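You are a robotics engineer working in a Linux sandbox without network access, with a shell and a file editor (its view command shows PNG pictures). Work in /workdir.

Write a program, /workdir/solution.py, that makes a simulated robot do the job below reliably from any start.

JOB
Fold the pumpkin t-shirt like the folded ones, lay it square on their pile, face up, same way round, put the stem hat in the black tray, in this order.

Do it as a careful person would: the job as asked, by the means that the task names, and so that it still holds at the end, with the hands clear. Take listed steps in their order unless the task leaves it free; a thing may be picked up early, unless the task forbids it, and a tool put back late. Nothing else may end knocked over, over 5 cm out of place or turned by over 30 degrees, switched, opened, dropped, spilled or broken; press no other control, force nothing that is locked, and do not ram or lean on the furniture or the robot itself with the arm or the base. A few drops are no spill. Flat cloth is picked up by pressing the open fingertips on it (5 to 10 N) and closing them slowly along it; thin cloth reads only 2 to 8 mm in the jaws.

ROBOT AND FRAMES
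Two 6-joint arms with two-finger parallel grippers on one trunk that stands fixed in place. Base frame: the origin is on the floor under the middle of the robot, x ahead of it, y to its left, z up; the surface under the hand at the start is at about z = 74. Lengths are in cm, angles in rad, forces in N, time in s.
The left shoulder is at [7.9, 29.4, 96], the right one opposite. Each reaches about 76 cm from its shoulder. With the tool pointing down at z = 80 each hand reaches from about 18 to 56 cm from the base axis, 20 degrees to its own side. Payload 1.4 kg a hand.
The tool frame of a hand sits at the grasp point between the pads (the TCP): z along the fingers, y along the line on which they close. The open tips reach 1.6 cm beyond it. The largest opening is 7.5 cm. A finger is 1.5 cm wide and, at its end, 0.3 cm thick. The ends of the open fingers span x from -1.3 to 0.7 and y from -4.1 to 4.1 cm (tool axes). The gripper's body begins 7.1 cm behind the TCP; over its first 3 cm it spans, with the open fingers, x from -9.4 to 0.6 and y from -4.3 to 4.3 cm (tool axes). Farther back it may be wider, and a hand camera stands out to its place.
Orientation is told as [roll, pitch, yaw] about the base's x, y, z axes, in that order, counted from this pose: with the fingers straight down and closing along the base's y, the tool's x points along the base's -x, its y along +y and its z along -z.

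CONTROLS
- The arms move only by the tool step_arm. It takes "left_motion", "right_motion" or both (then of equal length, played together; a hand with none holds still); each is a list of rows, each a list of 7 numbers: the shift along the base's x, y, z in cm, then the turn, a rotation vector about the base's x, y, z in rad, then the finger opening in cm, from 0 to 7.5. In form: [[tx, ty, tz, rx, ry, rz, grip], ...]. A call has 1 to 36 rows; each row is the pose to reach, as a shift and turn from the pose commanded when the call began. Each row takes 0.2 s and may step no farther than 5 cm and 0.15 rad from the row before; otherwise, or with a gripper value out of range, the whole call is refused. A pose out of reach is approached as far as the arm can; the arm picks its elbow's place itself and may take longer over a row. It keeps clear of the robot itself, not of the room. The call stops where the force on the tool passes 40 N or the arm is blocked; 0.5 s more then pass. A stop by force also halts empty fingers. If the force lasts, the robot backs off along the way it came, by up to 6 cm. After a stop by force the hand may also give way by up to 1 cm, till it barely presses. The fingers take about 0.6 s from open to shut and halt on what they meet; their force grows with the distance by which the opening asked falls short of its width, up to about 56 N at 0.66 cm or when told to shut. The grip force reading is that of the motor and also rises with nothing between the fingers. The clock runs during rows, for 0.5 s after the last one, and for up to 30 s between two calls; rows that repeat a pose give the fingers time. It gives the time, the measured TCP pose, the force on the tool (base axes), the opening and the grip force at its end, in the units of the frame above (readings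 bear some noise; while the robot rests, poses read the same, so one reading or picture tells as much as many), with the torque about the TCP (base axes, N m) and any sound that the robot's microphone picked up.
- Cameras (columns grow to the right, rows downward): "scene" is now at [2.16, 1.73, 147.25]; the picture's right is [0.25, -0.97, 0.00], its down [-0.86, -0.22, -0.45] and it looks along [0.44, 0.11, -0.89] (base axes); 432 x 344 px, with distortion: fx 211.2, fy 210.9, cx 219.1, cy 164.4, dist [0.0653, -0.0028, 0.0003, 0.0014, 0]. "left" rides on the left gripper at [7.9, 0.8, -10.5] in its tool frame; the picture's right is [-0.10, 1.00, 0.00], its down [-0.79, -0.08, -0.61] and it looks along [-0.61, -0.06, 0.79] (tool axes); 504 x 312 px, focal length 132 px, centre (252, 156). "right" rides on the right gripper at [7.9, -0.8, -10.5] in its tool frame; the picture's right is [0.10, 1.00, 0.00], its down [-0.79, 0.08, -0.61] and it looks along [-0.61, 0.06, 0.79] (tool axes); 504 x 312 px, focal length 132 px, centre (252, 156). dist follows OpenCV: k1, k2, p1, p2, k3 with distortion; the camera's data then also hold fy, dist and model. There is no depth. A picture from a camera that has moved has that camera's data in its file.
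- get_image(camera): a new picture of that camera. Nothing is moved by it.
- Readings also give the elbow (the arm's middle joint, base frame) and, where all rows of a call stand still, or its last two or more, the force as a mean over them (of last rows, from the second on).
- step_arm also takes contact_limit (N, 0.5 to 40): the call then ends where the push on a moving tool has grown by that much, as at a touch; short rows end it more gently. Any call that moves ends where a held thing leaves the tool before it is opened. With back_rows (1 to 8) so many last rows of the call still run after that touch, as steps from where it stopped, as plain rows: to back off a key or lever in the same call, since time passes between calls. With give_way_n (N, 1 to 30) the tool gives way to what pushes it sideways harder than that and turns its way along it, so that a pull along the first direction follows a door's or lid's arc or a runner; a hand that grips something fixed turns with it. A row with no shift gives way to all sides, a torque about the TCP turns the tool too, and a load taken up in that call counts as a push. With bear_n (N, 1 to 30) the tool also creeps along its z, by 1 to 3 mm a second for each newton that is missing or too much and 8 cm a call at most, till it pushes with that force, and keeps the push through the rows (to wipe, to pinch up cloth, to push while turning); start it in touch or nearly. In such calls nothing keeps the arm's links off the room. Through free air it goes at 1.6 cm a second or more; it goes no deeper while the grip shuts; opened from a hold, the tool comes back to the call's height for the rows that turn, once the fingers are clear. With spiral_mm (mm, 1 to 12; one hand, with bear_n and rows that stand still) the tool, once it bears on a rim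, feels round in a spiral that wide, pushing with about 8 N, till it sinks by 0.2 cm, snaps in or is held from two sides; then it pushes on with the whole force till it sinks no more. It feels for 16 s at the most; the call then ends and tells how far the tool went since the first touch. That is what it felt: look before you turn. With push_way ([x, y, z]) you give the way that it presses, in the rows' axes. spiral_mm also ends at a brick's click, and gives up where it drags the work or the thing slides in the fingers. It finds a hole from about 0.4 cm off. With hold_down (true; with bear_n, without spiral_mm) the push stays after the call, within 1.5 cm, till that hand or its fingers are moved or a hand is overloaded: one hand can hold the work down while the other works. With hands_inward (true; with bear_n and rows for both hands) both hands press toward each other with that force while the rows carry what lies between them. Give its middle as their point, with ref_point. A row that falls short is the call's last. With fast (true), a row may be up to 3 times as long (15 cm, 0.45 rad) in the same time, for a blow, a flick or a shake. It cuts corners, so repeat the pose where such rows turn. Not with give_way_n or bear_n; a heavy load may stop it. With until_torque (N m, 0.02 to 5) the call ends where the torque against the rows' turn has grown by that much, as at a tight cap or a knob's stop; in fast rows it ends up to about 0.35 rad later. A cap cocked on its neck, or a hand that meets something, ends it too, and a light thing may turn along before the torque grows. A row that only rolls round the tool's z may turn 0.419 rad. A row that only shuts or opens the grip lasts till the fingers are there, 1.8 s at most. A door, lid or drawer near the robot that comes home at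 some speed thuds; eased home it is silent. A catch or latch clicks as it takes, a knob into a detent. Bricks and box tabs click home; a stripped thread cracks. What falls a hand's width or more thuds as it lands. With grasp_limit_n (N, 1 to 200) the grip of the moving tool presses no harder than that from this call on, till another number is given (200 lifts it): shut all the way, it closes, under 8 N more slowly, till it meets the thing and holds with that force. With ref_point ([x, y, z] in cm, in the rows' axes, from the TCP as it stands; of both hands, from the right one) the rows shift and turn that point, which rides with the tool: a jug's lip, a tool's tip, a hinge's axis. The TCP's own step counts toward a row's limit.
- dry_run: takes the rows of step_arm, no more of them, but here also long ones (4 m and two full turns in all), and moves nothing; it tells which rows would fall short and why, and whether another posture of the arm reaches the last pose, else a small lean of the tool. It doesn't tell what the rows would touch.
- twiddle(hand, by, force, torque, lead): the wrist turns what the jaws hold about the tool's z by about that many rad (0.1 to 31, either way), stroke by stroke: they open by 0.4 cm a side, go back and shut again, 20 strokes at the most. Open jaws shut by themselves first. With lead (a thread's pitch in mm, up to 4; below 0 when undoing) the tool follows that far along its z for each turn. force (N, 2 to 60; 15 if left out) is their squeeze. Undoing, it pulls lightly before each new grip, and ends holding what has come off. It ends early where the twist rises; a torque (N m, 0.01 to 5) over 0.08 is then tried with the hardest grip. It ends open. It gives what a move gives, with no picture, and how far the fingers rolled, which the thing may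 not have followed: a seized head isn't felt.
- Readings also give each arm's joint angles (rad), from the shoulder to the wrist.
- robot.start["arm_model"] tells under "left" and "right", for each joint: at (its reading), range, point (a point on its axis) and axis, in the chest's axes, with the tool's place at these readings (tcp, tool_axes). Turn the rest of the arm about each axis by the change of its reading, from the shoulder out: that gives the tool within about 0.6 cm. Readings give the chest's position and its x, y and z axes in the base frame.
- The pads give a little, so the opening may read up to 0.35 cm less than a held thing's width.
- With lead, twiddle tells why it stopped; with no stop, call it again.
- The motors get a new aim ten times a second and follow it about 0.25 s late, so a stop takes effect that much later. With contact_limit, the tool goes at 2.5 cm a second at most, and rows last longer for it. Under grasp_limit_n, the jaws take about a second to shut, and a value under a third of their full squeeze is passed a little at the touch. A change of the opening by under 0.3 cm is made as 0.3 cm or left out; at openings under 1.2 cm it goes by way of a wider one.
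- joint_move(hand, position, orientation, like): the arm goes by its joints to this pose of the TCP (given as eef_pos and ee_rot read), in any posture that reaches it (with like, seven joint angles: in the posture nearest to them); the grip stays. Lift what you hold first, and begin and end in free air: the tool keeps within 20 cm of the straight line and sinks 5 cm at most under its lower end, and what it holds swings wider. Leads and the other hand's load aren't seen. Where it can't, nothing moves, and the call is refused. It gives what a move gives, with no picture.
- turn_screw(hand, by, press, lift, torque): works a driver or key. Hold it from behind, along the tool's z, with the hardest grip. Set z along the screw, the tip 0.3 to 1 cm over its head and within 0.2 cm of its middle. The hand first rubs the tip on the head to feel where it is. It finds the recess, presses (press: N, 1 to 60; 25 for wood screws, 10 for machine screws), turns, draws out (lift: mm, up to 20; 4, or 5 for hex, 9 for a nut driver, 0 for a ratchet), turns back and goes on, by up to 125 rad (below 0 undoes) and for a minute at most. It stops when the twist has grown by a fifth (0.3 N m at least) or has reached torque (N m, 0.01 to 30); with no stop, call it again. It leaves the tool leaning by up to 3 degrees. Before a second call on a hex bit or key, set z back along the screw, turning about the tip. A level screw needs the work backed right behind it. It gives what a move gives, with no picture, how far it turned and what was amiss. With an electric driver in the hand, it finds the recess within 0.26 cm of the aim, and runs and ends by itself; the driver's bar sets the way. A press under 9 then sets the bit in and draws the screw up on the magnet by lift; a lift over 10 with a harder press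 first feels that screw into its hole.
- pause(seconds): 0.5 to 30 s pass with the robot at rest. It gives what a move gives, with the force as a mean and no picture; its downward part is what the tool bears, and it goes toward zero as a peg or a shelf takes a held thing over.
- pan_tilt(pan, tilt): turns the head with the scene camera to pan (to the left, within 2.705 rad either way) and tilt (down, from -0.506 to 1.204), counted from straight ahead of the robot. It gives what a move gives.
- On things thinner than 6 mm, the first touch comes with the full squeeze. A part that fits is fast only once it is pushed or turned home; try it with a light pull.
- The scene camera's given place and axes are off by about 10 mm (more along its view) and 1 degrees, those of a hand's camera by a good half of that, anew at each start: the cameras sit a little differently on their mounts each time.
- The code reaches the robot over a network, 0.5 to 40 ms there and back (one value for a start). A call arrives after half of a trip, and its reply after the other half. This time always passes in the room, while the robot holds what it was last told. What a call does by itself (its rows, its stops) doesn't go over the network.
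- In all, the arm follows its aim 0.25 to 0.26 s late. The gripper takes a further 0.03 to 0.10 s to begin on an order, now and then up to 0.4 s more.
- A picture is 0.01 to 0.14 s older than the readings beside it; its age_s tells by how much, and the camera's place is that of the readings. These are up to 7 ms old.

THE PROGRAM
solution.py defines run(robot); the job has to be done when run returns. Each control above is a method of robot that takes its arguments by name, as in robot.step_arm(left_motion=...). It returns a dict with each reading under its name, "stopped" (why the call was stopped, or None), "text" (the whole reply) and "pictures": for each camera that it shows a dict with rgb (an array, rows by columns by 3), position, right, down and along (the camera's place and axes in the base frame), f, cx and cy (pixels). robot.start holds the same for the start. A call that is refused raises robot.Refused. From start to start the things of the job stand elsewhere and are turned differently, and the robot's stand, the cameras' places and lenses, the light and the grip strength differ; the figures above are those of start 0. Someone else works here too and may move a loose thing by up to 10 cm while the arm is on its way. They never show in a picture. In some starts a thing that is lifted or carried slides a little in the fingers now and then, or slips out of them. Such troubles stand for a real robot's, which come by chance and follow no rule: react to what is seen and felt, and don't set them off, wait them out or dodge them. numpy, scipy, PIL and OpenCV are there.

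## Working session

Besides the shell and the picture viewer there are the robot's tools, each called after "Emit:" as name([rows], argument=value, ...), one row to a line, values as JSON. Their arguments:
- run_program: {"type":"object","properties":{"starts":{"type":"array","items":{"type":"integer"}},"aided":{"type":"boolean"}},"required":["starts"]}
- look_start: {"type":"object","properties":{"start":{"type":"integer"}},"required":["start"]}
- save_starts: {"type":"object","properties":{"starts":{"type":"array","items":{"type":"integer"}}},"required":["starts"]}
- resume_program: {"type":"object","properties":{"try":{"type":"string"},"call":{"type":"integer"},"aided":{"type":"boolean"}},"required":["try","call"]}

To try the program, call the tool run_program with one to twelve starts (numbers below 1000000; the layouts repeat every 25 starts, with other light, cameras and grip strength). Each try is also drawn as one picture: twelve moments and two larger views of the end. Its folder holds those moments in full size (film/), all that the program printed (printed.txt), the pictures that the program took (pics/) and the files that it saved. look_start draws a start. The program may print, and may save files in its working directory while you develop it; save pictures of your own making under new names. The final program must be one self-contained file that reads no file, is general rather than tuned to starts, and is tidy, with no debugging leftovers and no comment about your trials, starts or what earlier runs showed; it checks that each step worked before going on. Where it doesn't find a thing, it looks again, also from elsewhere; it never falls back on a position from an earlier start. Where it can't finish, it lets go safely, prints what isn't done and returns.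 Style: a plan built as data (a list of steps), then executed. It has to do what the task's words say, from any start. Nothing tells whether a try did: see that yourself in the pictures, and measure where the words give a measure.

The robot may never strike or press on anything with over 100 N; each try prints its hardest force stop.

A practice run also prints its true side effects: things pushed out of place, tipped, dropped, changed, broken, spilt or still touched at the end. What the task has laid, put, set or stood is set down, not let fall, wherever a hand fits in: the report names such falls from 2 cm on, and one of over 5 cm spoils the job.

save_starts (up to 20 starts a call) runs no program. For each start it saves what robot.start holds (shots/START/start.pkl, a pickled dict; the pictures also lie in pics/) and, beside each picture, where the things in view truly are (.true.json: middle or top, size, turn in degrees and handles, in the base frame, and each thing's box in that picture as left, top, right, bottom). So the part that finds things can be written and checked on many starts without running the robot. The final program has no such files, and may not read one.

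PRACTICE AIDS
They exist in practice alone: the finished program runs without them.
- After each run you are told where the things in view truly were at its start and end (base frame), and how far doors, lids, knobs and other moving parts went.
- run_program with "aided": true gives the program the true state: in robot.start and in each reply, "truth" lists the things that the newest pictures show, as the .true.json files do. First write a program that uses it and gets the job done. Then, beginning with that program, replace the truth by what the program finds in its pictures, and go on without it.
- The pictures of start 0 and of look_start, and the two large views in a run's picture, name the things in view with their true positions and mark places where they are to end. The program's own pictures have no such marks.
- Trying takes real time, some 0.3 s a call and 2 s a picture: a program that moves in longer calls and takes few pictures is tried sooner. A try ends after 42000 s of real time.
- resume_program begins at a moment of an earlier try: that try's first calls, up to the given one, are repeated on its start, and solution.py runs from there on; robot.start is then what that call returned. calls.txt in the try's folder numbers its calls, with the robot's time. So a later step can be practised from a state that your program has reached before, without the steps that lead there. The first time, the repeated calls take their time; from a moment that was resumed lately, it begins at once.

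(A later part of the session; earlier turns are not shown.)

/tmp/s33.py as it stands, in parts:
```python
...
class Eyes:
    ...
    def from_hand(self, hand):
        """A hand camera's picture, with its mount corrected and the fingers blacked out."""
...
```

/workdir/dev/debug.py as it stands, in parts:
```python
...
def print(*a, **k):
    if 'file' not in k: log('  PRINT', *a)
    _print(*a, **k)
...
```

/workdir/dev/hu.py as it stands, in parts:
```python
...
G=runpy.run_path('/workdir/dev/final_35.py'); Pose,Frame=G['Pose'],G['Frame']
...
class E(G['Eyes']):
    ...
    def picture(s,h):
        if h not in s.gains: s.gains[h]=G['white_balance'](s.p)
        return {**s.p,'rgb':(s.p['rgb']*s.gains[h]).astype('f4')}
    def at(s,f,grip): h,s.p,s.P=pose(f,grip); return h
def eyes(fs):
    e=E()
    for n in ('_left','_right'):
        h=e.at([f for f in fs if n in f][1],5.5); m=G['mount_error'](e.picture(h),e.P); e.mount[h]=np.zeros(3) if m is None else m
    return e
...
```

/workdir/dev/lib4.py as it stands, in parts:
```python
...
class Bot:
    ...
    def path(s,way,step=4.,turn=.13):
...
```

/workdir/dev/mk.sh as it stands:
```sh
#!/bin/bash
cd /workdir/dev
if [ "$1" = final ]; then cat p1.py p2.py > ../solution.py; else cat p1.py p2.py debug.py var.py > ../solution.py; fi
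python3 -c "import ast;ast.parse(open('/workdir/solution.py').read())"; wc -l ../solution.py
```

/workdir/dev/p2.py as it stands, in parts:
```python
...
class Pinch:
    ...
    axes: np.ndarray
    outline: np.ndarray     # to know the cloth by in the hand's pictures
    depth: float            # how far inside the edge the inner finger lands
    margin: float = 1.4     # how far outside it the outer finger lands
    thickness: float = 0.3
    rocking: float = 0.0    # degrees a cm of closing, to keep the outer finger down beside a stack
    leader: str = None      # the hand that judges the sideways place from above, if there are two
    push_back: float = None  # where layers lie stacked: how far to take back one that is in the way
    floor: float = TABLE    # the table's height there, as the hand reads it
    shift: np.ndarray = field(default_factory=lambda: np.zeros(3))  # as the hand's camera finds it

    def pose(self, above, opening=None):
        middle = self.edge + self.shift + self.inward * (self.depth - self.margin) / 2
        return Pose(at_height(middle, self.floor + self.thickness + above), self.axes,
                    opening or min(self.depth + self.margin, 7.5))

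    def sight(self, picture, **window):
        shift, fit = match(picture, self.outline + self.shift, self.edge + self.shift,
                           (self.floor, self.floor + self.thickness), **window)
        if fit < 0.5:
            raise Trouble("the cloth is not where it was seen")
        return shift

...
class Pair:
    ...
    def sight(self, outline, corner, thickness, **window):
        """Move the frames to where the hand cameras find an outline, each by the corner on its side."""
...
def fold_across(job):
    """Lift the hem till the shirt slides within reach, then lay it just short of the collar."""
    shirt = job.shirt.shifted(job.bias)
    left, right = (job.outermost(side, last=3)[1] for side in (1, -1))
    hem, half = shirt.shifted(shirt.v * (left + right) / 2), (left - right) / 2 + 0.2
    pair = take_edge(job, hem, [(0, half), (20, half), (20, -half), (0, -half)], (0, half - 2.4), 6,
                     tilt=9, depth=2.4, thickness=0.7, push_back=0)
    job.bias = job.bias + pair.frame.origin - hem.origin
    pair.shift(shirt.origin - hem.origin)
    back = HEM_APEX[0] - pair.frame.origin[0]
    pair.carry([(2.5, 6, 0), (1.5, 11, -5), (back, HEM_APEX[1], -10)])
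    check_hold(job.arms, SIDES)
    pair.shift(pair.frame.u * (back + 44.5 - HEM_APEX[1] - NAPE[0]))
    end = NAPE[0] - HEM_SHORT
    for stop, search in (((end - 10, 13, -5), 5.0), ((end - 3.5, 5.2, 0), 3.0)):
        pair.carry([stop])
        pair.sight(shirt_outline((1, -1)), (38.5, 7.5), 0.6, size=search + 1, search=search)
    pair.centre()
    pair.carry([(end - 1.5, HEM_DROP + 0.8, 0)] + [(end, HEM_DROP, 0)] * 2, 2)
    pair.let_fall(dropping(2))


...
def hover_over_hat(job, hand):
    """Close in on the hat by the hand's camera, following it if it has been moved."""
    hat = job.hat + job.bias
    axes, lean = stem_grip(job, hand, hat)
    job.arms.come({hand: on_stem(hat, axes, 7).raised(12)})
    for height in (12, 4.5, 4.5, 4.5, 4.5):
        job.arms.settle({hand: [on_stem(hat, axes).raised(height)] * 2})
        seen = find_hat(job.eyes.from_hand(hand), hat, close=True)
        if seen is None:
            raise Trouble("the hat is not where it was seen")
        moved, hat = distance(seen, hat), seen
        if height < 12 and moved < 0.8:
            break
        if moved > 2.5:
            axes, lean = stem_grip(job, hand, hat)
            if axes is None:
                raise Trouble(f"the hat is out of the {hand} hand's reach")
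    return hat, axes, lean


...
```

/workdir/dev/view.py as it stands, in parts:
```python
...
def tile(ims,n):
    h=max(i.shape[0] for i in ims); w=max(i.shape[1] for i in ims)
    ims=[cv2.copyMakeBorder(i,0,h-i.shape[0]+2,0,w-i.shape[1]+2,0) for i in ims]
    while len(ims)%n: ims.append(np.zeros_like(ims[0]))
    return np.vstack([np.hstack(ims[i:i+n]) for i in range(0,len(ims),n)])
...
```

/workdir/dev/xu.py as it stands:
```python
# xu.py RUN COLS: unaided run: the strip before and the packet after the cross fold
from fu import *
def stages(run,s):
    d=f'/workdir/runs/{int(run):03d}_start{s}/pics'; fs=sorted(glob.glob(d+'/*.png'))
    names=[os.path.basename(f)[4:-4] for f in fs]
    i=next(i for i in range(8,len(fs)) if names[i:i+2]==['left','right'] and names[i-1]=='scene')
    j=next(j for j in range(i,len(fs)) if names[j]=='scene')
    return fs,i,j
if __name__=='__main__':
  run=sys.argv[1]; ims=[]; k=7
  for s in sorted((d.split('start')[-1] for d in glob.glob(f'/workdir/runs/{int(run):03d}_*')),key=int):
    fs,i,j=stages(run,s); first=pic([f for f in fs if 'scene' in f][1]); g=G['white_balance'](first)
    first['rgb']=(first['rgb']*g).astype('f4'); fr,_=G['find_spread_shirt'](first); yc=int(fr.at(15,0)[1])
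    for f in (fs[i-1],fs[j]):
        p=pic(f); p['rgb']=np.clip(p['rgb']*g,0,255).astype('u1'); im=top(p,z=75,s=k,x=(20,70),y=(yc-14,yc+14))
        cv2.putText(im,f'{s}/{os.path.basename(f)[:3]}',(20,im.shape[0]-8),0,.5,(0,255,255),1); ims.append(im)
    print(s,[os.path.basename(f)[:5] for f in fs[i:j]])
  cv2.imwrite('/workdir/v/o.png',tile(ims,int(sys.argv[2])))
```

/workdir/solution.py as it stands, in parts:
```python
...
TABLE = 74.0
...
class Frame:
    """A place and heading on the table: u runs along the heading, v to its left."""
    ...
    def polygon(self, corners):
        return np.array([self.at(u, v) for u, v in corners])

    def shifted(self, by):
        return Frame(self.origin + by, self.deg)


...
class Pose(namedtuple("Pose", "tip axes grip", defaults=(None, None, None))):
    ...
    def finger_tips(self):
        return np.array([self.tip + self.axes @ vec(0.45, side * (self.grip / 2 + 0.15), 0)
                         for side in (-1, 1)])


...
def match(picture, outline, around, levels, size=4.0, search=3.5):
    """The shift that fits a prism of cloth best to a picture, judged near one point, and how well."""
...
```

```bash
cd /workdir/dev; cat > hatu.py <<'EOF'
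from hu import *
ims=[]
for s in sys.argv[2:]:
    fs=sorted(glob.glob(f'/workdir/runs/{int(sys.argv[1]):03d}_start{s}/pics/*.png')); e=eyes(fs)
    k=max(i for i,f in enumerate(fs) if '_left' in f and 'right' in fs[i+1] and i<len(fs)-2)
    for f in fs[k+2:]:
        if 'scene' in f:
            p=pic([x for x in fs if 'scene' in x][1]); g=G['white_balance'](p); p=pic(f); p['rgb']=(p['rgb']*g).astype('f4'); r=G['find_hat'](p,np.array([55,-15,74.])); print(s,os.path.basename(f),None if r is None else r.round(1)); continue
        h=e.at(f,7); near=e.P.tip*[1,1,0]+[0,0,74.6]; r=G['find_hat'](e.from_hand(h),near,True)
        print(s,os.path.basename(f),'tip',e.P.tip.round(1),'axis',e.P.axes[:,2].round(2),'hat',None if r is None else r.round(1),'mount',e.mount[h].round(1))
        im=cv2.convertScaleAbs(cv2.resize(e.p['rgb'][60:220,172:332,::-1],None,fx=1.5,fy=1.5,interpolation=cv2.INTER_CUBIC),alpha=1.25); cv2.putText(im,f'{s}/{os.path.basename(f)[:3]}',(5,15),0,.5,(0,255,255),1); ims.append(im)
cv2.imwrite('/workdir/v/o.png',tile(ims,7))
EOF
python3 hatu.py 35 402 406; for s in 402 406; do echo; tail -n 62 ../runs/035_start$s/calls.txt | awk '{printf "%s:%s%s ",$1,$2,($4=="get_image"?"P":"")}'; done
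```

```text
402 153_scene.png [ 55.4 -10.6  74. ]
402 167_scene.png [ 55.3 -10.6  74. ]
402 168_scene.png [ 55.3 -10.6  74. ]
402 169_scene.png [ 55.5 -10.6  74. ]
402 172_right.png tip [ 56.7 -12.1  88.7] axis [ 0.36  0.13 -0.92] hat [ 57.3 -10.8  75.8] mount [-1.   0.   0.7]
402 174_right.png tip [ 57.9 -11.1  83.5] axis [ 0.35  0.13 -0.93] hat [ 56.9 -10.5  75.2] mount [-1.   0.   0.7]
402 198_scene.png [ 53.9 -11.4  74. ]
402 199_scene.png [ 54.  -11.4  74. ]
402 202_right.png tip [ 55.4 -12.9  89.2] axis [ 0.34  0.12 -0.93] hat [ 55.9 -11.6  75.7] mount [-1.   0.   0.7]
402 204_right.png tip [ 56.2 -11.5  83.6] axis [ 0.33  0.12 -0.94] hat [ 55.4 -11.5  75.3] mount [-1.   0.   0.7]
402 211_right.png tip [ 49.3 -26.7  82.5] axis [ 0.33  0.02 -0.94] hat [ 52.2 -26.7  74.4] mount [-1.   0.   0.7]
402 213_right.png tip [ 48.9 -26.6  82.1] axis [ 0.33  0.02 -0.94] hat [ 52.5 -26.5  73. ] mount [-1.   0.   0.7]
402 219_scene.png [ 48.1 -25.9  74. ]
402 220_scene.png [ 48.2 -25.9  74. ]
406 198_scene.png [57.3 -8.4 74. ]
406 211_scene.png [57.3 -8.4 74. ]
406 212_scene.png [57.4 -8.4 74. ]
406 213_scene.png [57.4 -8.5 74. ]
406 216_right.png tip [ 58.7 -10.1  89.3] axis [ 0.43  0.17 -0.89] hat [59.6 -7.7 73.2] mount [-0.2  0.   0. ]
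406 218_right.png tip [60.  -7.8 80.6] axis [ 0.4   0.25 -0.88] hat [58.8 -8.2 73.9] mount [-0.2  0.   0. ]
406 220_right.png tip [58.6 -8.2 79.8] axis [ 0.37  0.24 -0.9 ] hat [58.9 -8.  73.6] mount [-0.2  0.   0. ]
406 241_scene.png [55.3 -9.3 74. ]
406 242_scene.png [55.4 -9.3 74. ]
406 245_right.png tip [ 56.5 -11.2  88.5] axis [ 0.35  0.14 -0.93] hat [57.4 -8.9 73.5] mount [-0.2  0.   0. ]
406 247_right.png tip [57.9 -8.7 81.6] axis [ 0.35  0.15 -0.93] hat [56.7 -9.3 74.1] mount [-0.2  0.   0. ]
406 257_right.png tip [ 53.2 -22.4  81.1] axis [ 0.36  0.05 -0.93] hat [ 56.1 -21.1  74.3] mount [-0.2  0.   0. ]
406 259_right.png tip [ 54.6 -21.1  81.8] axis [ 0.38  0.06 -0.92] hat [ 58.  -19.6  75. ] mount [-0.2  0.   0. ]
406 265_scene.png [ 51.7 -20.2  74. ]
406 266_scene.png [ 51.8 -20.3  74. ]

130:170.2P 131:175.5 132:176.3 133:179.0 134:181.1 135:183.2 136:185.1 137:186.7 138:187.6 139:188.8 140:189.7 141:195.2 142:195.2P 143:195.3P 144:195.5P 145:199.3 146:200.2 147:200.2P 148:201.4 149:201.4P 150:202.2 151:203.3 152:204.5 153:205.6 154:206.7 155:207.8 156:211.6 157:212.7 158:214.2 159:215.4 160:216.5 161:220.4 162:221.6 163:223.1 164:224.2 165:228.1 166:229.3 167:230.8 168:231.5 169:235.3 170:235.3P 171:235.5P 172:239.3 173:240.2 174:240.2P 175:241.4 176:241.4P 177:242.7 178:243.8 179:247.5 180:248.6 181:250.9 182:251.0P 183:251.7 184:251.7P 185:252.5 186:254.2 187:255.6 188:256.7 189:260.4 190:260.4P 191:260.6P 
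174:233.1 175:235.2 176:236.7 177:237.9 178:238.8 179:239.7 180:240.9 181:241.8 182:247.0 183:247.0P 184:247.1P 185:247.3P 186:251.3 187:252.2 188:252.2P 189:253.4 190:253.4P 191:254.3 192:254.4P 193:255.1 194:256.2 195:260.1 196:261.2 197:262.8 198:263.9 199:265.0 200:266.1 201:267.2 202:270.9 203:272.1 204:273.8 205:274.9 206:278.8 207:279.9 208:281.4 209:282.4 210:286.3 211:286.3P 212:286.5P 213:290.5 214:291.5 215:291.5P 216:292.6 217:292.6P 218:293.9 219:295.0 220:296.1 221:297.2 222:298.3 223:301.8 224:303.5 225:305.5 226:305.5P 227:306.3 228:306.3P 229:307.3 230:308.8 231:310.1 232:311.4 233:315.2 234:315.2P 235:315.4P 
```

View /workdir/v/o.png

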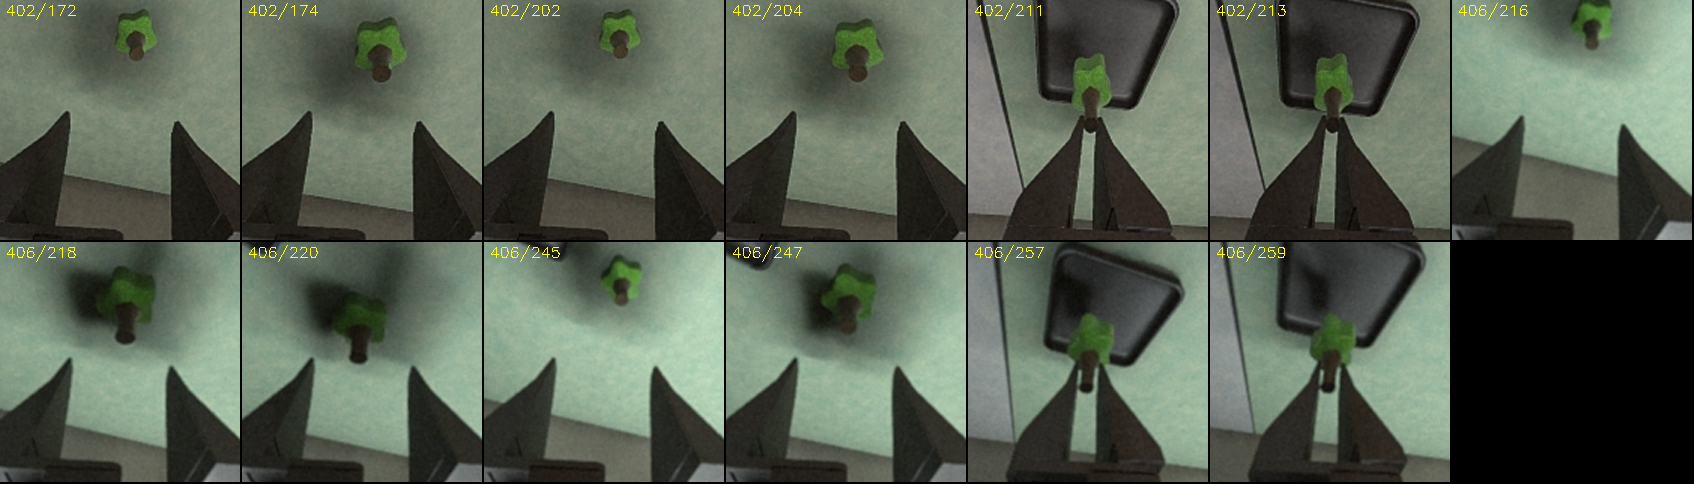

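```bash
cd /workdir/dev; python3 a25.py 31 32 2>&1 | sort -t y -k2 -n | cut -c1-150; echo; python3 a25.py 34 | sort -t y -k2 -n | cut -c1-150; grep -h "> centre" ../runs/034_start*/log.txt | tr '\n' ' '
```

```text
 -5.79] [0.38 0.96 0.1  1.   0.76 0.91 1.05 0.65 1.62 0.66 4.63 0.55 0.81]
[-0.05 -0.83 -0.04 -0.72  0.04  0.    0.09 17.41 17.09  0.56 16.46  6.16
after [3.1  0.85 0.28] mean -0.47 sd 1.29 -> 0.76
after+w [ 1.5   0.57 -0.11  0.19  0.2  -0.38 -4.82] mean -0.47 sd 1.29 -> 0.62
after, nape [5.17 0.5  0.67] mean 0.09 sd 1.05 -> 0.57
end [1.92 0.86 0.14] mean -0.56 sd 1.15 -> 0.62
sight [0.28 0.81 0.16] mean -0.52 sd 1.05 -> 0.68
32 303 y  8 at sight eL  -0.3 eR  -0.8 true   0.3 | end eL  -0.0 eR  -0.4 true   0.2 after   0.7 | hem w 17.2 sh w 19.4 shoulders mid 0.9
31 253 y  9 at sight eL  -0.1 eR  -1.4 true  -0.7 | end eL  -0.1 eR  -1.2 true  -0.7 after  -0.4 | hem w 17.5 sh w 19.0 shoulders mid 0.3
31 254 y  9 at sight eL   0.1 eR   0.1 true   0.2 | end eL  -0.0 eR  -0.1 true   0.1 after  -1.0 | hem w 17.6 sh w 16.5 shoulders mid 0.5
32 304 y  9 at sight eL   0.4 eR  -0.8 true  -1.1 | end eL  -0.3 eR  -1.3 true  -2.1 after  -2.6 | hem w 16.0 sh w 14.5 shoulders mid -0.5
32 335 y 13 at sight eL  -0.2 eR  -1.3 true  -0.5 | end eL  -0.1 eR  -1.0 true  -0.6 after  -0.2 | hem w 17.5 sh w 17.4 shoulders mid -0.0
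31 260 y 14 at sight eL  -0.3 eR  -0.4 true   0.3 | end eL  -0.1 eR  -0.1 true   0.5 after   0.8 | hem w 17.7 sh w 17.6 shoulders mid 0.1
31 285 y 14 at sight eL   0.1 eR  -1.4 true  -0.7 | end eL  -0.3 eR  -1.7 true  -0.9 after  -1.0 | hem w 17.3 sh w 15.6 shoulders mid 1.0
32 310 y 14 at sight eL   0.4 eR  -1.8 true  -0.7 | end eL  -0.2 eR  -2.2 true  -1.5 after  -1.5 | hem w 17.0 sh w 15.5 shoulders mid -0.1
31 252 y 16 at sight eL  -0.2 eR  -1.4 true  -0.1 | end eL   0.0 eR  -1.1 true   0.1 after   0.3 | hem w 17.5 sh w 18.3 shoulders mid 0.4
31 258 y 16 at sight eL   0.2 eR   0.3 true   0.9 | end eL   0.1 eR   0.3 true   0.9 after   1.0 | hem w 17.3 sh w 17.5 shoulders mid 0.0
31 283 y 16 at sight eL   0.4 eR  -1.0 true   0.8 | end eL  -0.0 eR  -1.3 true   0.0 after   0.0 | hem w 17.0 sh w 16.4 shoulders mid 0.5
32 306 y 17 at sight eL  -0.7 eR  -1.4 true  -0.4 | end eL   0.2 eR  -0.5 true  -0.0 after   0.6 | hem w 17.0 sh w 18.2 shoulders mid 0.4
32 308 y 17 at sight eL   0.4 eR  -1.9 true   0.1 | end eL  -0.0 eR  -2.3 true  -0.9 after  -0.7 | hem w 17.4 sh w 14.5 shoulders mid 0.4
32 333 y 17 at sight eL   0.7 eR   0.7 true   1.5 | end eL   0.0 eR   0.1 true   0.9 after   1.0 | hem w 18.4 sh w 18.3 shoulders mid 0.5
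31 256 y 18 at sight eL  -0.2 eR  -1.2 true   0.7 | end eL  -0.1 eR  -0.8 true   0.6 after   0.7 | hem w 18.1 sh w 17.1 shoulders mid 1.2
32 300 y 18 at sight eL  -1.0 eR  -0.5 true  -0.4 | end eL   0.0 eR   0.6 true   0.9 after   1.4 | hem w 17.6 sh w 18.4 shoulders mid -0.4
31 250 y 19 at sight eL  -0.1 eR  -1.0 true   0.6 | end eL   0.0 eR  -0.9 true   0.8 after   0.9 | hem w 17.7 sh w 16.5 shoulders mid 1.4
31 281 y 19 at sight eL  -0.7 eR  -2.4 true  -1.1 | end eL  -0.1 eR  -1.8 true  -0.6 after   0.1 | hem w 18.5 sh w 16.5 shoulders mid 1.4
32 331 y 19 at sight eL  -0.1 eR   1.4 true   1.6 | end eL   0.0 eR   1.6 true   2.1 after   2.1 | hem w 17.3 sh w 19.4 shoulders mid 0.0
31 255 y 20 at sight eL  -0.2 eR   0.5 true  -0.1 | end eL  -0.1 eR   0.8 true   0.1 after   0.6 | hem w 18.2 sh w 18.3 shoulders mid 0.4
32 305 y 21 at sight eL  -0.0 eR   0.4 true   0.1 | end eL  -0.0 eR   0.5 true   0.2 after   0.5 | hem w 17.9 sh w 18.3 shoulders mid 0.4
32 307 y 22 at sight eL  -0.1 eR  -1.0 true   1.0 | end eL   0.1 eR  -0.8 true   1.2 after   1.0 | hem w 17.6 sh w 18.6 shoulders mid 0.6
31 259 y 25 at sight eL   0.1 eR  -1.5 true  -0.5 | end eL  -0.1 eR  -1.6 true  -0.5 after  -1.3 | hem w 17.0 sh w 14.8 shoulders mid 2.3
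32 309 y 25 at sight eL   0.1 eR  -2.3 true  -0.8 | end eL  -0.0 eR  -2.0 true  -0.8 after  -0.6 | hem w 15.5 sh w 13.6 shoulders mid 1.8

 -6.32] [0.37 1.39 0.64 0.74 1.11 0.94 0.99 0.48 0.95 0.86 5.12 0.36 0.63]
[-0.17 -1.12 -0.1  -0.94  0.1   0.04  0.23 17.54 18.04  0.16 17.68  6.22
after [ 0.11 -0.11 -0.02] mean 0.07 sd 0.7 -> 0.68
after+w [-0.07 -0.32 -0.61  0.35 -0.15 -0.9  -0.72] mean 0.07 sd 0.7 -> 0.29
after, nape [2.41 2.3  2.65] mean 0.23 sd 0.99 -> 0.91
end [0.55 0.35 0.26] mean -0.12 sd 0.55 -> 0.54
sight [0.17 0.22 0.21] mean -0.06 sd 0.57 -> 0.47
34 45 y  9 at sight eL  -0.4 eR  -1.1 true  -0.1 | end eL  -0.3 eR  -0.9 true  -0.4 after  -0.2 | hem w 18.1 sh w 18.3 shoulders mid -0.4
34 38 y 13 at sight eL  -0.3 eR  -0.9 true  -0.8 | end eL  -0.2 eR  -0.9 true  -1.0 after  -1.0 | hem w 17.5 sh w 18.2 shoulders mid -0.4
34 37 y 14 at sight eL  -0.5 eR  -1.3 true   0.7 | end eL  -0.1 eR  -0.9 true   1.3 after   1.4 | hem w 17.5 sh w 19.2 shoulders mid 0.2
34 39 y 15 at sight eL  -0.1 eR  -2.1 true  -1.2 | end eL   0.3 eR  -1.6 true  -1.0 after  -0.8 | hem w 16.9 sh w 16.5 shoulders mid -0.5
34 42 y 15 at sight eL   0.1 eR  -0.1 true   0.6 | end eL  -0.5 eR  -0.6 true  -0.2 after  -0.1 | hem w 17.2 sh w 18.3 shoulders mid 0.3
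34 47 y 15 at sight eL  -1.0 eR  -2.5 true  -1.1 | end eL   0.2 eR  -1.3 true   0.1 after   0.9 | hem w 17.1 sh w 18.5 shoulders mid -0.5
34 41 y 16 at sight eL  -0.5 eR   0.6 true   0.5 | end eL  -1.2 eR   0.1 true  -0.0 after   0.3 | hem w 17.1 sh w 18.4 shoulders mid 0.4
34 48 y 18 at sight eL  -0.1 eR  -1.2 true  -0.6 | end eL   0.0 eR  -0.8 true  -0.6 after  -0.3 | hem w 18.4 sh w 18.3 shoulders mid 0.4
34 46 y 20 at sight eL   0.4 eR   0.3 true   3.0 | end eL  -0.4 eR  -0.4 true   2.5 after   2.7 | hem w 17.1 sh w 16.0 shoulders mid 2.8
34 40 y 25 at sight eL   0.2 eR  -4.1 true  -0.8 | end eL   1.4 eR  -2.6 true  -0.2 after  -0.3 | hem w 18.2 sh w 17.1 shoulders mid 0.0
34 43 y 26 at sight eL   0.1 eR  -2.0 true   0.2 | end eL   0.5 eR  -1.5 true  -0.0 after   0.6 | hem w 17.9 sh w 18.3 shoulders mid -0.5
34 44 y 26 at sight eL   0.1 eR   1.1 true   0.7 | end eL  -0.9 eR   0.2 true  -0.1 after  -0.5 | hem w 17.3 sh w 19.3 shoulders mid 0.1
  > centre -0.15   > centre -0.21   > centre 0.46   > centre 1.5   > centre -1.11   > centre -0.41   > centre 0.48   > centre -1.09   > centre -0.2   > centre -0.49   > centre 0.19   > centre -0.04 
```

```bash
cd /workdir/dev; cp p2.py old_p2_35.py; python3 - <<'EOF'
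s=open('p2.py').read()
def rep(a,b):
    global s
    assert s.count(a)==1,a
    s=s.replace(a,b)
rep("""    floor: float = TABLE    # the table's height there, as the hand reads it
""","""    view: float = 4.0       # how far round that point the outline is matched
    floor: float = TABLE    # the table's height there, as the hand reads it
""")
rep("""    def sight(self, picture, **window):
        shift, fit = match(picture, self.outline + self.shift, self.edge + self.shift,
                           (self.floor, self.floor + self.thickness), **window)
""","""    def sight(self, picture, size=None, search=3.5):
        shift, fit = match(picture, self.outline + self.shift, self.edge + self.shift,
                           (self.floor, self.floor + self.thickness), size or self.view, search)
""")
rep("tilt=9, depth=2.4, thickness=0.7, push_back=0)","tilt=9, depth=2.4, thickness=0.7, push_back=0, view=6)")
rep("# how far round that point the outline is matched","# how far round the edge's point the outline is matched")
open('p2.py','w').write(s)
EOF
diff old_p2_35.py p2.py; ./mk.sh final; timeout 500 python3 fake.py 8 10 2>&1 | tail -3; echo; cp ../solution.py final_36.py; md5sum ../solution.py
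python3 - <<'EOF'
# the hover sight (3 cm above) and the landing sight of 404's right hand with the old and new window
from hu import *
for run,s in (('35','404'),('35','420'),('35','402'),('35','418'),('35','414'),('35','406')):
    fs,i,j=stages(run,s); e=eyes(fs); out=s
    for f in fs[i+2:i+6]:
        hover=f in fs[i+2:i+4]; h=e.at(f,5.5 if hover else 3.8); sg=1 if h=='left' else -1
        fr=Frame(e.P.tip,0); fr=fr.shifted(-.5*fr.u-sg*6.6*fr.v); fl=74.4 if hover else e.P.finger_tips()[:,2].min()
        out+=f" | {h[0]} {'hover' if hover else 'land'}"
        for size in (4,6):
            sh,q=G['match'](e.from_hand(h),fr.polygon([(0,9),(20,9),(20,-9),(0,-9)]),fr.at(0,sg*6.6),(fl,fl+.7),size)
            out+=f" {sh[0]:4.1f},{2.4+sg*sh[1]:4.1f}"
    print(out)
EOF
```

```text
22a23
>     view: float = 4.0       # how far round the edge's point the outline is matched
31c32
<     def sight(self, picture, **window):
---
>     def sight(self, picture, size=None, search=3.5):
33c34
<                            (self.floor, self.floor + self.thickness), **window)
---
>                            (self.floor, self.floor + self.thickness), size or self.view, search)
473c474
<                      tilt=9, depth=2.4, thickness=0.7, push_back=0)
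---
>                      tilt=9, depth=2.4, thickness=0.7, push_back=0, view=6)
1381 ../solution.py
8 t 275
10 t 274

4ed161bdd495549015fb191680820035  ../solution.py
404 | l hover  0.3, 2.9  0.2, 2.8 | r hover  0.2, 3.6  0.3, 5.6 | l land  0.4, 2.1  0.3, 2.1 | r land  0.0, 3.4  0.0, 4.7
420 | l hover  0.1, 3.1  0.1, 3.1 | r hover -0.1,-0.9 -0.1,-0.8 | l land  0.0, 2.5  0.0, 2.5 | r land  0.1, 0.3  0.1, 0.3
402 | l hover -0.4, 2.7 -0.3, 2.9 | r hover -1.0,-1.1 -1.2,-1.1 | l land -0.1, 2.6 -0.1, 2.7 | r land -0.4,-0.5 -0.4,-0.7
418 | l hover  0.1, 2.0  0.1, 2.1 | r hover -0.2,-0.7 -0.2,-0.8 | l land  0.1, 3.0  0.1, 3.2 | r land -0.3,-0.0 -0.4,-0.1
414 | l hover -0.4, 3.2 -0.3, 3.4 | r hover  0.2, 1.8  0.2, 1.9 | l land  0.6, 3.4  0.7, 3.7 | r land  0.1, 2.3  0.1, 2.4
406 | l hover -0.1, 2.0 -0.2, 1.8 | r hover  0.5, 1.3  0.6, 1.6 | l land -0.5, 1.8 -0.6, 1.5 | r land  0.1, 2.2  0.2, 2.4
```

Emit:
run_program(starts=[429,401,403,405,407,409,411,413,417,419,421,423], aided=false)

```text
start 429: the program ran to its end; ended at 320 s after 222 calls; force stops 0; side effects: none; picture: runs/036_start429/film.png
truly, at the start (base frame, cm): pumpkin t-shirt middle [40.0, 9.7, 74.2], its own corners (two of the hem, then the upper outer ends) [[19.6, -5.5, 74.2], [19.4, 24.6, 74.2], [49.9, 32.8, 74.3], [50.2, -13.2, 74.3]], the middle of its top edge [58.0, 9.8, 74.2], 100% lying open; stem hat middle [55.1, -15.7, 76.3], turned -140.0 degrees; tray top [47.7, -31.5, 74.4], turned -90.0 degrees; folded pumpkin t-shirt middle [28.1, -23.9, 77.0], turned -92.0 degrees; folded pumpkin t-shirt middle [28.7, -24.6, 75.0], turned -94.0 degrees; black tray middle [47.7, -31.5, 74.9], turned -90.0 degrees
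truly, at the end (base frame, cm): pumpkin t-shirt middle [27.8, -24.6, 79.1], its own corners (two of the hem, then the upper outer ends) [[37.4, -16.6, 79.4], [36.8, -30.7, 79.4], [29.0, -21.3, 79.1], [31.2, -29.1, 78.6]], the middle of its top edge [36.2, -25.4, 78.7], 30% lying open; stem hat middle [48.0, -32.0, 76.7], turned -155.0 degrees; tray top [47.7, -31.5, 74.4], turned -90.0 degrees; black plug middle [36.2, 60.3, 74.7], turned 90.0 degrees; folded pumpkin t-shirt middle [28.1, -23.9, 77.0], turned -92.0 degrees; blue plug middle [40.2, 39.6, 74.7], turned 90.0 degrees; folded pumpkin t-shirt middle [28.7, -24.6, 75.0], turned -94.0 degrees; yellow plug middle [44.2, 46.6, 74.7], turned 90.0 degrees; black lead middle [35.5, 74.6, 74.6]; red plug middle [48.2, 39.3, 74.7], turned 90.0 degrees; black tray middle [47.7, -31.5, 74.9], turned -90.0 degrees
Trouble in 'put the hat in the tray': the fingers missed the hat

start 401: the program ran to its end; ended at 252 s after 187 calls; force stops 0; side effects: none; picture: runs/036_start401/film.png
truly, at the start (base frame, cm): pumpkin t-shirt middle [41.1, 25.0, 74.2], its own corners (two of the hem, then the upper outer ends) [[20.3, 10.3, 74.2], [20.8, 40.4, 74.3], [51.5, 47.9, 74.3], [50.8, 1.8, 74.3]], the middle of its top edge [59.1, 24.7, 74.2], 100% lying open; stem hat middle [57.7, 2.3, 76.3], turned -64.0 degrees; tray top [47.7, -16.5, 74.4], turned -90.0 degrees; folded pumpkin t-shirt middle [28.0, -11.1, 77.0], turned -90.0 degrees; folded pumpkin t-shirt middle [28.6, -11.7, 75.0], turned -93.0 degrees; black tray middle [47.7, -16.5, 74.9], turned -90.0 degrees; blue plug middle [40.2, 54.6, 74.7], turned 90.0 degrees; red plug middle [48.2, 54.3, 74.7], turned 90.0 degrees
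truly, at the end (base frame, cm): pumpkin t-shirt middle [27.9, -11.0, 79.2], its own corners (two of the hem, then the upper outer ends) [[38.2, -5.0, 78.9], [35.2, -19.6, 78.8], [30.5, -10.6, 79.0], [30.8, -12.1, 78.6]], the middle of its top edge [36.4, -11.7, 78.7], 31% lying open; stem hat middle [48.2, -15.4, 76.7], turned -34.0 degrees; tray top [47.7, -16.5, 74.4], turned -90.0 degrees; blue plug middle [40.2, 54.6, 74.7], turned 90.0 degrees; yellow plug middle [44.2, 61.6, 74.7], turned 90.0 degrees; red plug middle [47.9, 54.3, 74.7], turned 78.0 degrees; black plug middle [36.2, 75.3, 74.7], turned 90.0 degrees; folded pumpkin t-shirt middle [28.0, -11.1, 77.0], turned -90.0 degrees; folded pumpkin t-shirt middle [28.6, -11.7, 75.0], turned -93.0 degrees; red tie bar middle [55.7, -58.8, 75.2], turned 0.0 degrees; black tray middle [47.7, -16.5, 74.9], turned -90.0 degrees
Trouble in 'put the hat in the tray': the hat is not where it was seen

start 403: the program ran to its end; ended at 225 s after 166 calls; force stops 0; side effects: none; picture: runs/036_start403/film.png
truly, at the start (base frame, cm): pumpkin t-shirt middle [43.6, 9.3, 74.2], its own corners (two of the hem, then the upper outer ends) [[23.3, -6.0, 74.2], [22.9, 24.1, 74.3], [53.4, 32.4, 74.3], [54.0, -13.6, 74.3]], the middle of its top edge [61.6, 9.5, 74.2], 100% lying open; stem hat middle [60.7, -19.6, 76.3], turned -112.0 degrees; tray top [52.7, -31.5, 74.4], turned -90.0 degrees; folded pumpkin t-shirt middle [33.3, -25.8, 77.0], turned -90.0 degrees; folded pumpkin t-shirt middle [33.9, -26.4, 75.0], turned -92.0 degrees; black tray middle [52.7, -31.5, 74.9], turned -90.0 degrees; blue plug middle [45.2, 39.6, 74.7], turned 90.0 degrees
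truly, at the end (base frame, cm): pumpkin t-shirt middle [31.6, -26.5, 79.2], its own corners (two of the hem, then the upper outer ends) [[38.3, -21.0, 78.8], [39.9, -29.6, 78.8], [33.9, -23.9, 79.0], [34.4, -29.0, 78.6]], the middle of its top edge [41.4, -25.8, 78.2], 30% lying open; stem hat middle [53.1, -31.6, 76.7], turned -65.0 degrees; tray top [52.7, -31.5, 74.4], turned -90.0 degrees; folded pumpkin t-shirt middle [33.3, -25.8, 77.0], turned -90.0 degrees; black plug middle [41.2, 60.3, 74.7], turned 90.0 degrees; blue plug middle [45.2, 39.6, 74.7], turned 90.0 degrees; yellow plug middle [49.2, 46.6, 74.7], turned 90.0 degrees; red plug middle [53.2, 39.3, 74.7], turned 90.0 degrees; black tray middle [52.7, -31.5, 74.9], turned -90.0 degrees

start 405: the program ran to its end; ended at 234 s after 172 calls; force stops 0; side effects: none; picture: runs/036_start405/film.png
truly, at the start (base frame, cm): pumpkin t-shirt middle [38.0, 20.1, 74.2], its own corners (two of the hem, then the upper outer ends) [[18.2, 4.1, 74.2], [16.8, 34.2, 74.2], [46.9, 43.6, 74.3], [49.2, -2.4, 74.3]], the middle of its top edge [56.0, 21.0, 74.2], 100% lying open; stem hat middle [52.9, -11.2, 76.3], turned -96.0 degrees; tray top [47.7, -21.5, 74.4], turned -90.0 degrees; folded pumpkin t-shirt middle [27.6, -14.7, 77.0], turned -89.0 degrees; folded pumpkin t-shirt middle [28.3, -15.4, 75.0], turned -92.0 degrees; black tray middle [47.7, -21.5, 74.9], turned -90.0 degrees
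truly, at the end (base frame, cm): pumpkin t-shirt middle [26.4, -14.9, 79.1], its own corners (two of the hem, then the upper outer ends) [[34.1, -8.7, 78.8], [34.7, -21.1, 78.6], [28.7, -11.9, 79.0], [30.7, -17.1, 78.6]], the middle of its top edge [35.9, -15.3, 78.4], 30% lying open; stem hat middle [47.8, -21.3, 76.7], turned -107.0 degrees; tray top [47.7, -21.5, 74.4], turned -90.0 degrees; blue plug middle [40.2, 49.6, 74.7], turned 90.0 degrees; yellow plug middle [44.2, 56.6, 74.7], turned 90.0 degrees; red plug middle [48.2, 49.3, 74.7], turned 90.0 degrees; folded pumpkin t-shirt middle [27.6, -14.7, 77.0], turned -89.0 degrees; folded pumpkin t-shirt middle [28.3, -15.4, 75.0], turned -92.0 degrees; black tray middle [47.7, -21.5, 74.9], turned -90.0 degrees; black lead middle [35.5, 84.6, 74.6]; red tie bar middle [55.7, -63.8, 75.2], turned 0.0 degrees

start 407: the program ran to its end; ended at 245 s after 196 calls; force stops 0; side effects: none; picture: runs/036_start407/film.png
truly, at the start (base frame, cm): pumpkin t-shirt middle [39.7, 23.5, 74.2], its own corners (two of the hem, then the upper outer ends) [[19.2, 8.4, 74.2], [19.2, 38.6, 74.3], [49.8, 46.5, 74.3], [49.8, 0.5, 74.3]], the middle of its top edge [57.7, 23.5, 74.2], 100% lying open; stem hat middle [52.7, -5.8, 76.3], turned -72.0 degrees; tray top [47.7, -16.5, 74.4], turned -90.0 degrees; folded pumpkin t-shirt middle [28.2, -11.6, 77.0], turned -87.0 degrees; folded pumpkin t-shirt middle [28.9, -12.2, 75.0], turned -89.0 degrees; red tie bar middle [55.7, -58.8, 75.2], turned 0.0 degrees; black tray middle [47.7, -16.5, 74.9], turned -90.0 degrees; blue eye lever middle [56.5, -63.5, 75.3], turned 0.0 degrees; blue plug middle [40.2, 54.6, 74.7], turned 90.0 degrees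; blue eye lever middle [56.5, -68.5, 75.3], turned 0.0 degrees; red plug middle [48.2, 54.3, 74.7], turned 90.0 degrees
truly, at the end (base frame, cm): pumpkin t-shirt middle [27.0, -12.1, 79.0], its own corners (two of the hem, then the upper outer ends) [[35.0, -8.4, 79.0], [33.9, -21.0, 77.8], [30.5, -9.8, 79.0], [30.8, -14.4, 78.6]], the middle of its top edge [36.8, -11.3, 78.2], 31% lying open; stem hat middle [47.9, -15.9, 76.7], turned -86.0 degrees; tray top [47.7, -16.5, 74.4], turned -90.0 degrees; blue plug middle [40.2, 54.6, 74.7], turned 90.0 degrees; yellow plug middle [44.2, 61.6, 74.7], turned 90.0 degrees; red plug middle [48.2, 54.3, 74.7], turned 90.0 degrees; black plug middle [36.2, 75.3, 74.7], turned 90.0 degrees; folded pumpkin t-shirt middle [28.2, -11.6, 77.0], turned -87.0 degrees; folded pumpkin t-shirt middle [28.9, -12.2, 75.0], turned -89.0 degrees; red tie bar middle [55.7, -58.8, 75.2], turned 0.0 degrees; black tray middle [47.7, -16.5, 74.9], turned -90.0 degrees
Trouble in 'take the folded shirt by its open end': the hem is not in the grip

start 409: the program ran to its end; ended at 224 s after 164 calls; force stops 0; side effects: none; picture: runs/036_start409/film.png
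truly, at the start (base frame, cm): pumpkin t-shirt middle [37.7, 25.2, 74.2], its own corners (two of the hem, then the upper outer ends) [[17.7, 9.5, 74.2], [16.7, 39.6, 74.2], [47.0, 48.6, 74.3], [48.5, 2.5, 74.3]], the middle of its top edge [55.7, 25.8, 74.2], 100% lying open; stem hat middle [55.5, 1.6, 76.3], turned 169.0 degrees; tray top [47.7, -16.5, 74.4], turned -90.0 degrees; folded pumpkin t-shirt middle [28.2, -9.8, 77.0], turned -89.0 degrees; folded pumpkin t-shirt middle [28.8, -10.5, 75.0], turned -92.0 degrees; black tray middle [47.7, -16.5, 74.9], turned -90.0 degrees; blue plug middle [40.2, 54.6, 74.7], turned 90.0 degrees; red plug middle [48.2, 54.3, 74.7], turned 90.0 degrees
truly, at the end (base frame, cm): pumpkin t-shirt middle [27.1, -10.2, 79.2], its own corners (two of the hem, then the upper outer ends) [[33.0, -5.9, 78.6], [35.5, -13.7, 78.6], [28.3, -6.2, 79.7], [31.7, -13.1, 78.6]], the middle of its top edge [36.9, -9.6, 78.7], 28% lying open; stem hat middle [48.2, -15.9, 76.7], turned 173.0 degrees; tray top [47.7, -16.5, 74.4], turned -90.0 degrees; blue plug middle [40.2, 54.6, 74.7], turned 90.0 degrees; yellow plug middle [44.2, 61.6, 74.7], turned 90.0 degrees; red plug middle [48.2, 54.3, 74.7], turned 90.0 degrees; black plug middle [36.2, 75.3, 74.7], turned 90.0 degrees; folded pumpkin t-shirt middle [28.1, -9.8, 77.0], turned -89.0 degrees; folded pumpkin t-shirt middle [28.8, -10.5, 75.0], turned -92.0 degrees; red tie bar middle [55.7, -58.8, 75.2], turned 0.0 degrees; black tray middle [47.7, -16.5, 74.9], turned -90.0 degrees; blue eye lever middle [56.5, -63.5, 75.3], turned 0.0 degrees

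start 411: the program ran to its end; ended at 205 s after 157 calls; force stops 0; side effects: none; picture: runs/036_start411/film.png
truly, at the start (base frame, cm): pumpkin t-shirt middle [40.7, 10.6, 74.2], its own corners (two of the hem, then the upper outer ends) [[20.2, -4.5, 74.2], [20.1, 25.6, 74.2], [50.7, 33.7, 74.3], [50.9, -12.4, 74.3]], the middle of its top edge [58.7, 10.7, 74.2], 100% lying open; stem hat middle [63.7, -19.2, 76.3], turned 158.0 degrees; tray top [52.7, -31.5, 74.4], turned -90.0 degrees; folded pumpkin t-shirt middle [32.9, -23.2, 77.0], turned -85.0 degrees; folded pumpkin t-shirt middle [33.6, -23.7, 75.0], turned -88.0 degrees; black tray middle [52.7, -31.5, 74.9], turned -90.0 degrees; blue plug middle [45.2, 39.6, 74.7], turned 90.0 degrees; red plug middle [53.2, 39.3, 74.7], turned 90.0 degrees
truly, at the end (base frame, cm): pumpkin t-shirt middle [31.8, -23.0, 79.3], its own corners (two of the hem, then the upper outer ends) [[38.4, -17.4, 78.6], [39.8, -26.2, 78.7], [33.8, -20.3, 79.0], [35.6, -25.2, 78.6]], the middle of its top edge [41.5, -23.0, 78.2], 29% lying open; stem hat middle [53.1, -31.9, 76.7], turned -179.0 degrees; tray top [52.7, -31.5, 74.4], turned -90.0 degrees; folded pumpkin t-shirt middle [32.9, -23.2, 77.0], turned -85.0 degrees; black plug middle [41.2, 60.3, 74.7], turned 90.0 degrees; folded pumpkin t-shirt middle [33.6, -23.7, 75.0], turned -88.0 degrees; red plug middle [53.2, 39.3, 74.7], turned 90.0 degrees; black tray middle [52.7, -31.5, 74.9], turned -90.0 degrees

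start 413: the program ran to its end; ended at 244 s after 176 calls; force stops 0; side effects: none; picture: runs/036_start413/film.png
truly, at the start (base frame, cm): pumpkin t-shirt middle [44.7, 13.5, 74.2], its own corners (two of the hem, then the upper outer ends) [[24.2, -1.6, 74.2], [24.2, 28.6, 74.3], [54.8, 36.5, 74.3], [54.8, -9.5, 74.3]], the middle of its top edge [62.7, 13.5, 74.2], 100% lying open; stem hat middle [60.2, -8.5, 76.3], turned -95.0 degrees; tray top [52.7, -26.5, 74.4], turned -90.0 degrees; folded pumpkin t-shirt middle [33.5, -21.6, 77.0], turned -89.0 degrees; folded pumpkin t-shirt middle [34.2, -22.2, 75.0], turned -91.0 degrees; black tray middle [52.7, -26.5, 74.9], turned -90.0 degrees; blue plug middle [45.2, 44.6, 74.7], turned 90.0 degrees
truly, at the end (base frame, cm): pumpkin t-shirt middle [32.7, -22.0, 79.1], its own corners (two of the hem, then the upper outer ends) [[40.4, -17.5, 79.7], [40.8, -27.2, 78.7], [34.8, -17.7, 79.4], [36.6, -25.6, 78.6]], the middle of its top edge [42.6, -21.7, 78.3], 29% lying open; stem hat middle [53.2, -26.1, 76.7], turned -83.0 degrees; tray top [52.7, -26.5, 74.4], turned -90.0 degrees; folded pumpkin t-shirt middle [33.5, -21.6, 77.0], turned -89.0 degrees; blue plug middle [45.2, 44.6, 74.7], turned 90.0 degrees; folded pumpkin t-shirt middle [34.2, -22.2, 75.0], turned -91.0 degrees; black plug middle [41.2, 65.3, 74.7], turned 90.0 degrees; yellow plug middle [49.2, 51.6, 74.7], turned 90.0 degrees; red plug middle [53.2, 44.3, 74.7], turned 90.0 degrees; black tray middle [52.7, -26.5, 74.9], turned -90.0 degrees; black lead middle [40.5, 79.6, 74.6]

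start 417: the program ran to its end; ended at 243 s after 185 calls; force stops 0; side effects: none; picture: runs/036_start417/film.png
truly, at the start (base frame, cm): pumpkin t-shirt middle [41.8, 14.7, 74.2], its own corners (two of the hem, then the upper outer ends) [[21.4, -0.5, 74.2], [21.2, 29.6, 74.2], [51.7, 37.8, 74.3], [52.0, -8.2, 74.3]], the middle of its top edge [59.8, 14.8, 74.2], 100% lying open; stem hat middle [61.0, -10.2, 76.3], turned -88.0 degrees; tray top [52.7, -26.5, 74.4], turned -90.0 degrees; folded pumpkin t-shirt middle [32.6, -22.1, 77.0], turned -88.0 degrees; folded pumpkin t-shirt middle [33.3, -22.8, 75.0], turned -90.0 degrees; black tray middle [52.7, -26.5, 74.9], turned -90.0 degrees
truly, at the end (base frame, cm): pumpkin t-shirt middle [30.2, -22.0, 79.2], its own corners (two of the hem, then the upper outer ends) [[38.0, -16.5, 79.6], [39.0, -27.8, 78.8], [30.8, -18.6, 79.0], [33.7, -24.7, 78.7]], the middle of its top edge [40.0, -22.3, 78.5], 30% lying open; stem hat middle [52.9, -26.2, 76.7], turned -90.0 degrees; tray top [52.7, -26.5, 74.4], turned -90.0 degrees; folded pumpkin t-shirt middle [32.6, -22.1, 77.0], turned -88.0 degrees; blue plug middle [45.2, 44.6, 74.7], turned 90.0 degrees; black plug middle [41.2, 65.3, 74.7], turned 90.0 degrees; folded pumpkin t-shirt middle [33.3, -22.8, 75.0], turned -90.0 degrees; yellow plug middle [49.2, 51.6, 74.7], turned 90.0 degrees; red plug middle [53.2, 44.3, 74.7], turned 90.0 degrees; black tray middle [52.7, -26.5, 74.9], turned -90.0 degrees; black lead middle [40.5, 79.6, 74.6]
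Trouble in 'put the hat in the tray': stopped in row 5 (right hand): the held thing left the tool; the commanded pose is now the measured one

start 419: the program ran to its end; ended at 244 s after 185 calls; force stops 0; side effects: none; picture: runs/036_start419/film.png
truly, at the start (base frame, cm): pumpkin t-shirt middle [45.6, 24.6, 74.2], its own corners (two of the hem, then the upper outer ends) [[25.5, 9.0, 74.2], [24.7, 39.1, 74.3], [55.1, 47.9, 74.3], [56.3, 1.9, 74.3]], the middle of its top edge [63.6, 25.1, 74.2], 100% lying open; stem hat middle [64.1, -3.9, 76.3], turned -107.0 degrees; tray top [52.7, -16.5, 74.4], turned -90.0 degrees; folded pumpkin t-shirt middle [33.7, -10.6, 77.0], turned -92.0 degrees; folded pumpkin t-shirt middle [34.3, -11.2, 75.0], turned -94.0 degrees; black tray middle [52.7, -16.5, 74.9], turned -90.0 degrees; blue plug middle [45.2, 54.6, 74.7], turned 90.0 degrees; red plug middle [53.2, 54.3, 74.7], turned 90.0 degrees
truly, at the end (base frame, cm): pumpkin t-shirt middle [32.9, -10.2, 79.1], its own corners (two of the hem, then the upper outer ends) [[41.3, -5.1, 79.5], [39.9, -18.5, 78.6], [35.9, -8.0, 79.0], [36.3, -12.1, 78.6]], the middle of its top edge [42.3, -9.0, 78.2], 31% lying open; stem hat middle [52.7, -18.8, 76.7], turned -99.0 degrees; tray top [52.7, -16.5, 74.4], turned -90.0 degrees; blue plug middle [45.2, 54.6, 74.7], turned 90.0 degrees; yellow plug middle [49.2, 61.6, 74.7], turned 90.0 degrees; red plug middle [53.2, 54.3, 74.7], turned 90.0 degrees; folded pumpkin t-shirt middle [33.7, -10.6, 77.0], turned -92.0 degrees; folded pumpkin t-shirt middle [34.3, -11.2, 75.0], turned -94.0 degrees

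start 421: the program ran to its end; ended at 263 s after 197 calls; force stops 0; side effects: none; picture: runs/036_start421/film.png
truly, at the start (base frame, cm): pumpkin t-shirt middle [44.0, 20.6, 74.2], its own corners (two of the hem, then the upper outer ends) [[23.4, 5.7, 74.2], [23.6, 35.8, 74.3], [54.2, 43.5, 74.3], [53.9, -2.5, 74.3]], the middle of its top edge [62.0, 20.5, 74.2], 100% lying open; stem hat middle [45.8, -11.9, 76.3], turned -90.0 degrees; tray top [47.7, -21.5, 74.4], turned -90.0 degrees; folded pumpkin t-shirt middle [27.6, -12.3, 77.0], turned -88.0 degrees; folded pumpkin t-shirt middle [28.3, -12.9, 75.0], turned -91.0 degrees; black tray middle [47.7, -21.5, 74.9], turned -90.0 degrees; blue plug middle [40.2, 49.6, 74.7], turned 90.0 degrees
truly, at the end (base frame, cm): pumpkin t-shirt middle [27.4, -12.3, 79.1], its own corners (two of the hem, then the upper outer ends) [[36.2, -7.1, 79.6], [36.3, -17.6, 78.7], [30.7, -10.3, 79.0], [29.0, -14.2, 78.6]], the middle of its top edge [36.2, -11.7, 78.7], 29% lying open; stem hat middle [48.1, -22.6, 76.7], turned -103.0 degrees; tray top [47.7, -21.5, 74.4], turned -90.0 degrees; blue plug middle [40.2, 49.6, 74.7], turned 90.0 degrees; yellow plug middle [44.2, 56.6, 74.7], turned 90.0 degrees; red plug middle [48.2, 49.3, 74.7], turned 90.0 degrees; black plug middle [36.2, 70.3, 74.7], turned 90.0 degrees; folded pumpkin t-shirt middle [27.5, -12.3, 77.0], turned -88.0 degrees; folded pumpkin t-shirt middle [28.3, -12.9, 75.0], turned -91.0 degrees; black tray middle [47.7, -21.5, 74.9], turned -90.0 degrees; red tie bar middle [55.7, -63.8, 75.2], turned 0.0 degrees

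start 423: the program ran to its end; ended at 282 s after 214 calls; force stops 0; side effects: none; picture: runs/036_start423/film.png
truly, at the start (base frame, cm): pumpkin t-shirt middle [38.2, 19.3, 74.2], its own corners (two of the hem, then the upper outer ends) [[17.3, 4.7, 74.2], [18.1, 34.8, 74.3], [48.8, 42.1, 74.3], [47.7, -4.0, 74.3]], the middle of its top edge [56.2, 18.9, 74.2], 100% lying open; stem hat middle [63.3, -1.7, 76.3], turned -142.0 degrees; tray top [47.7, -21.5, 74.4], turned -90.0 degrees; folded pumpkin t-shirt middle [28.2, -15.2, 77.0], turned -91.0 degrees; folded pumpkin t-shirt middle [28.7, -15.9, 75.0], turned -94.0 degrees; black tray middle [47.7, -21.5, 74.9], turned -90.0 degrees; blue plug middle [40.2, 49.6, 74.7], turned 90.0 degrees; red plug middle [48.2, 49.3, 74.7], turned 90.0 degrees; yellow plug middle [44.2, 56.6, 74.7], turned 90.0 degrees
truly, at the end (base frame, cm): pumpkin t-shirt middle [26.1, -16.1, 79.1], its own corners (two of the hem, then the upper outer ends) [[33.8, -11.1, 79.4], [32.6, -23.8, 78.6], [28.7, -12.4, 78.9], [30.9, -18.7, 78.7]], the middle of its top edge [35.9, -15.2, 78.2], 30% lying open; stem hat middle [48.1, -21.0, 76.7], turned -132.0 degrees; tray top [47.7, -21.5, 74.4], turned -90.0 degrees; blue plug middle [40.2, 49.6, 74.7], turned 90.0 degrees; yellow plug middle [44.2, 56.6, 74.7], turned 90.0 degrees; red plug middle [48.2, 49.3, 74.7], turned 90.0 degrees; folded pumpkin t-shirt middle [28.1, -15.2, 77.0], turned -92.0 degrees; folded pumpkin t-shirt middle [28.7, -15.9, 75.0], turned -94.0 degrees; black tray middle [47.7, -21.5, 74.9], turned -90.0 degrees; black lead middle [35.5, 84.6, 74.6]; red tie bar middle [55.7, -63.8, 75.2], turned 0.0 degrees
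Trouble in 'take the folded shirt by its open end': the hem is not in the grip
```

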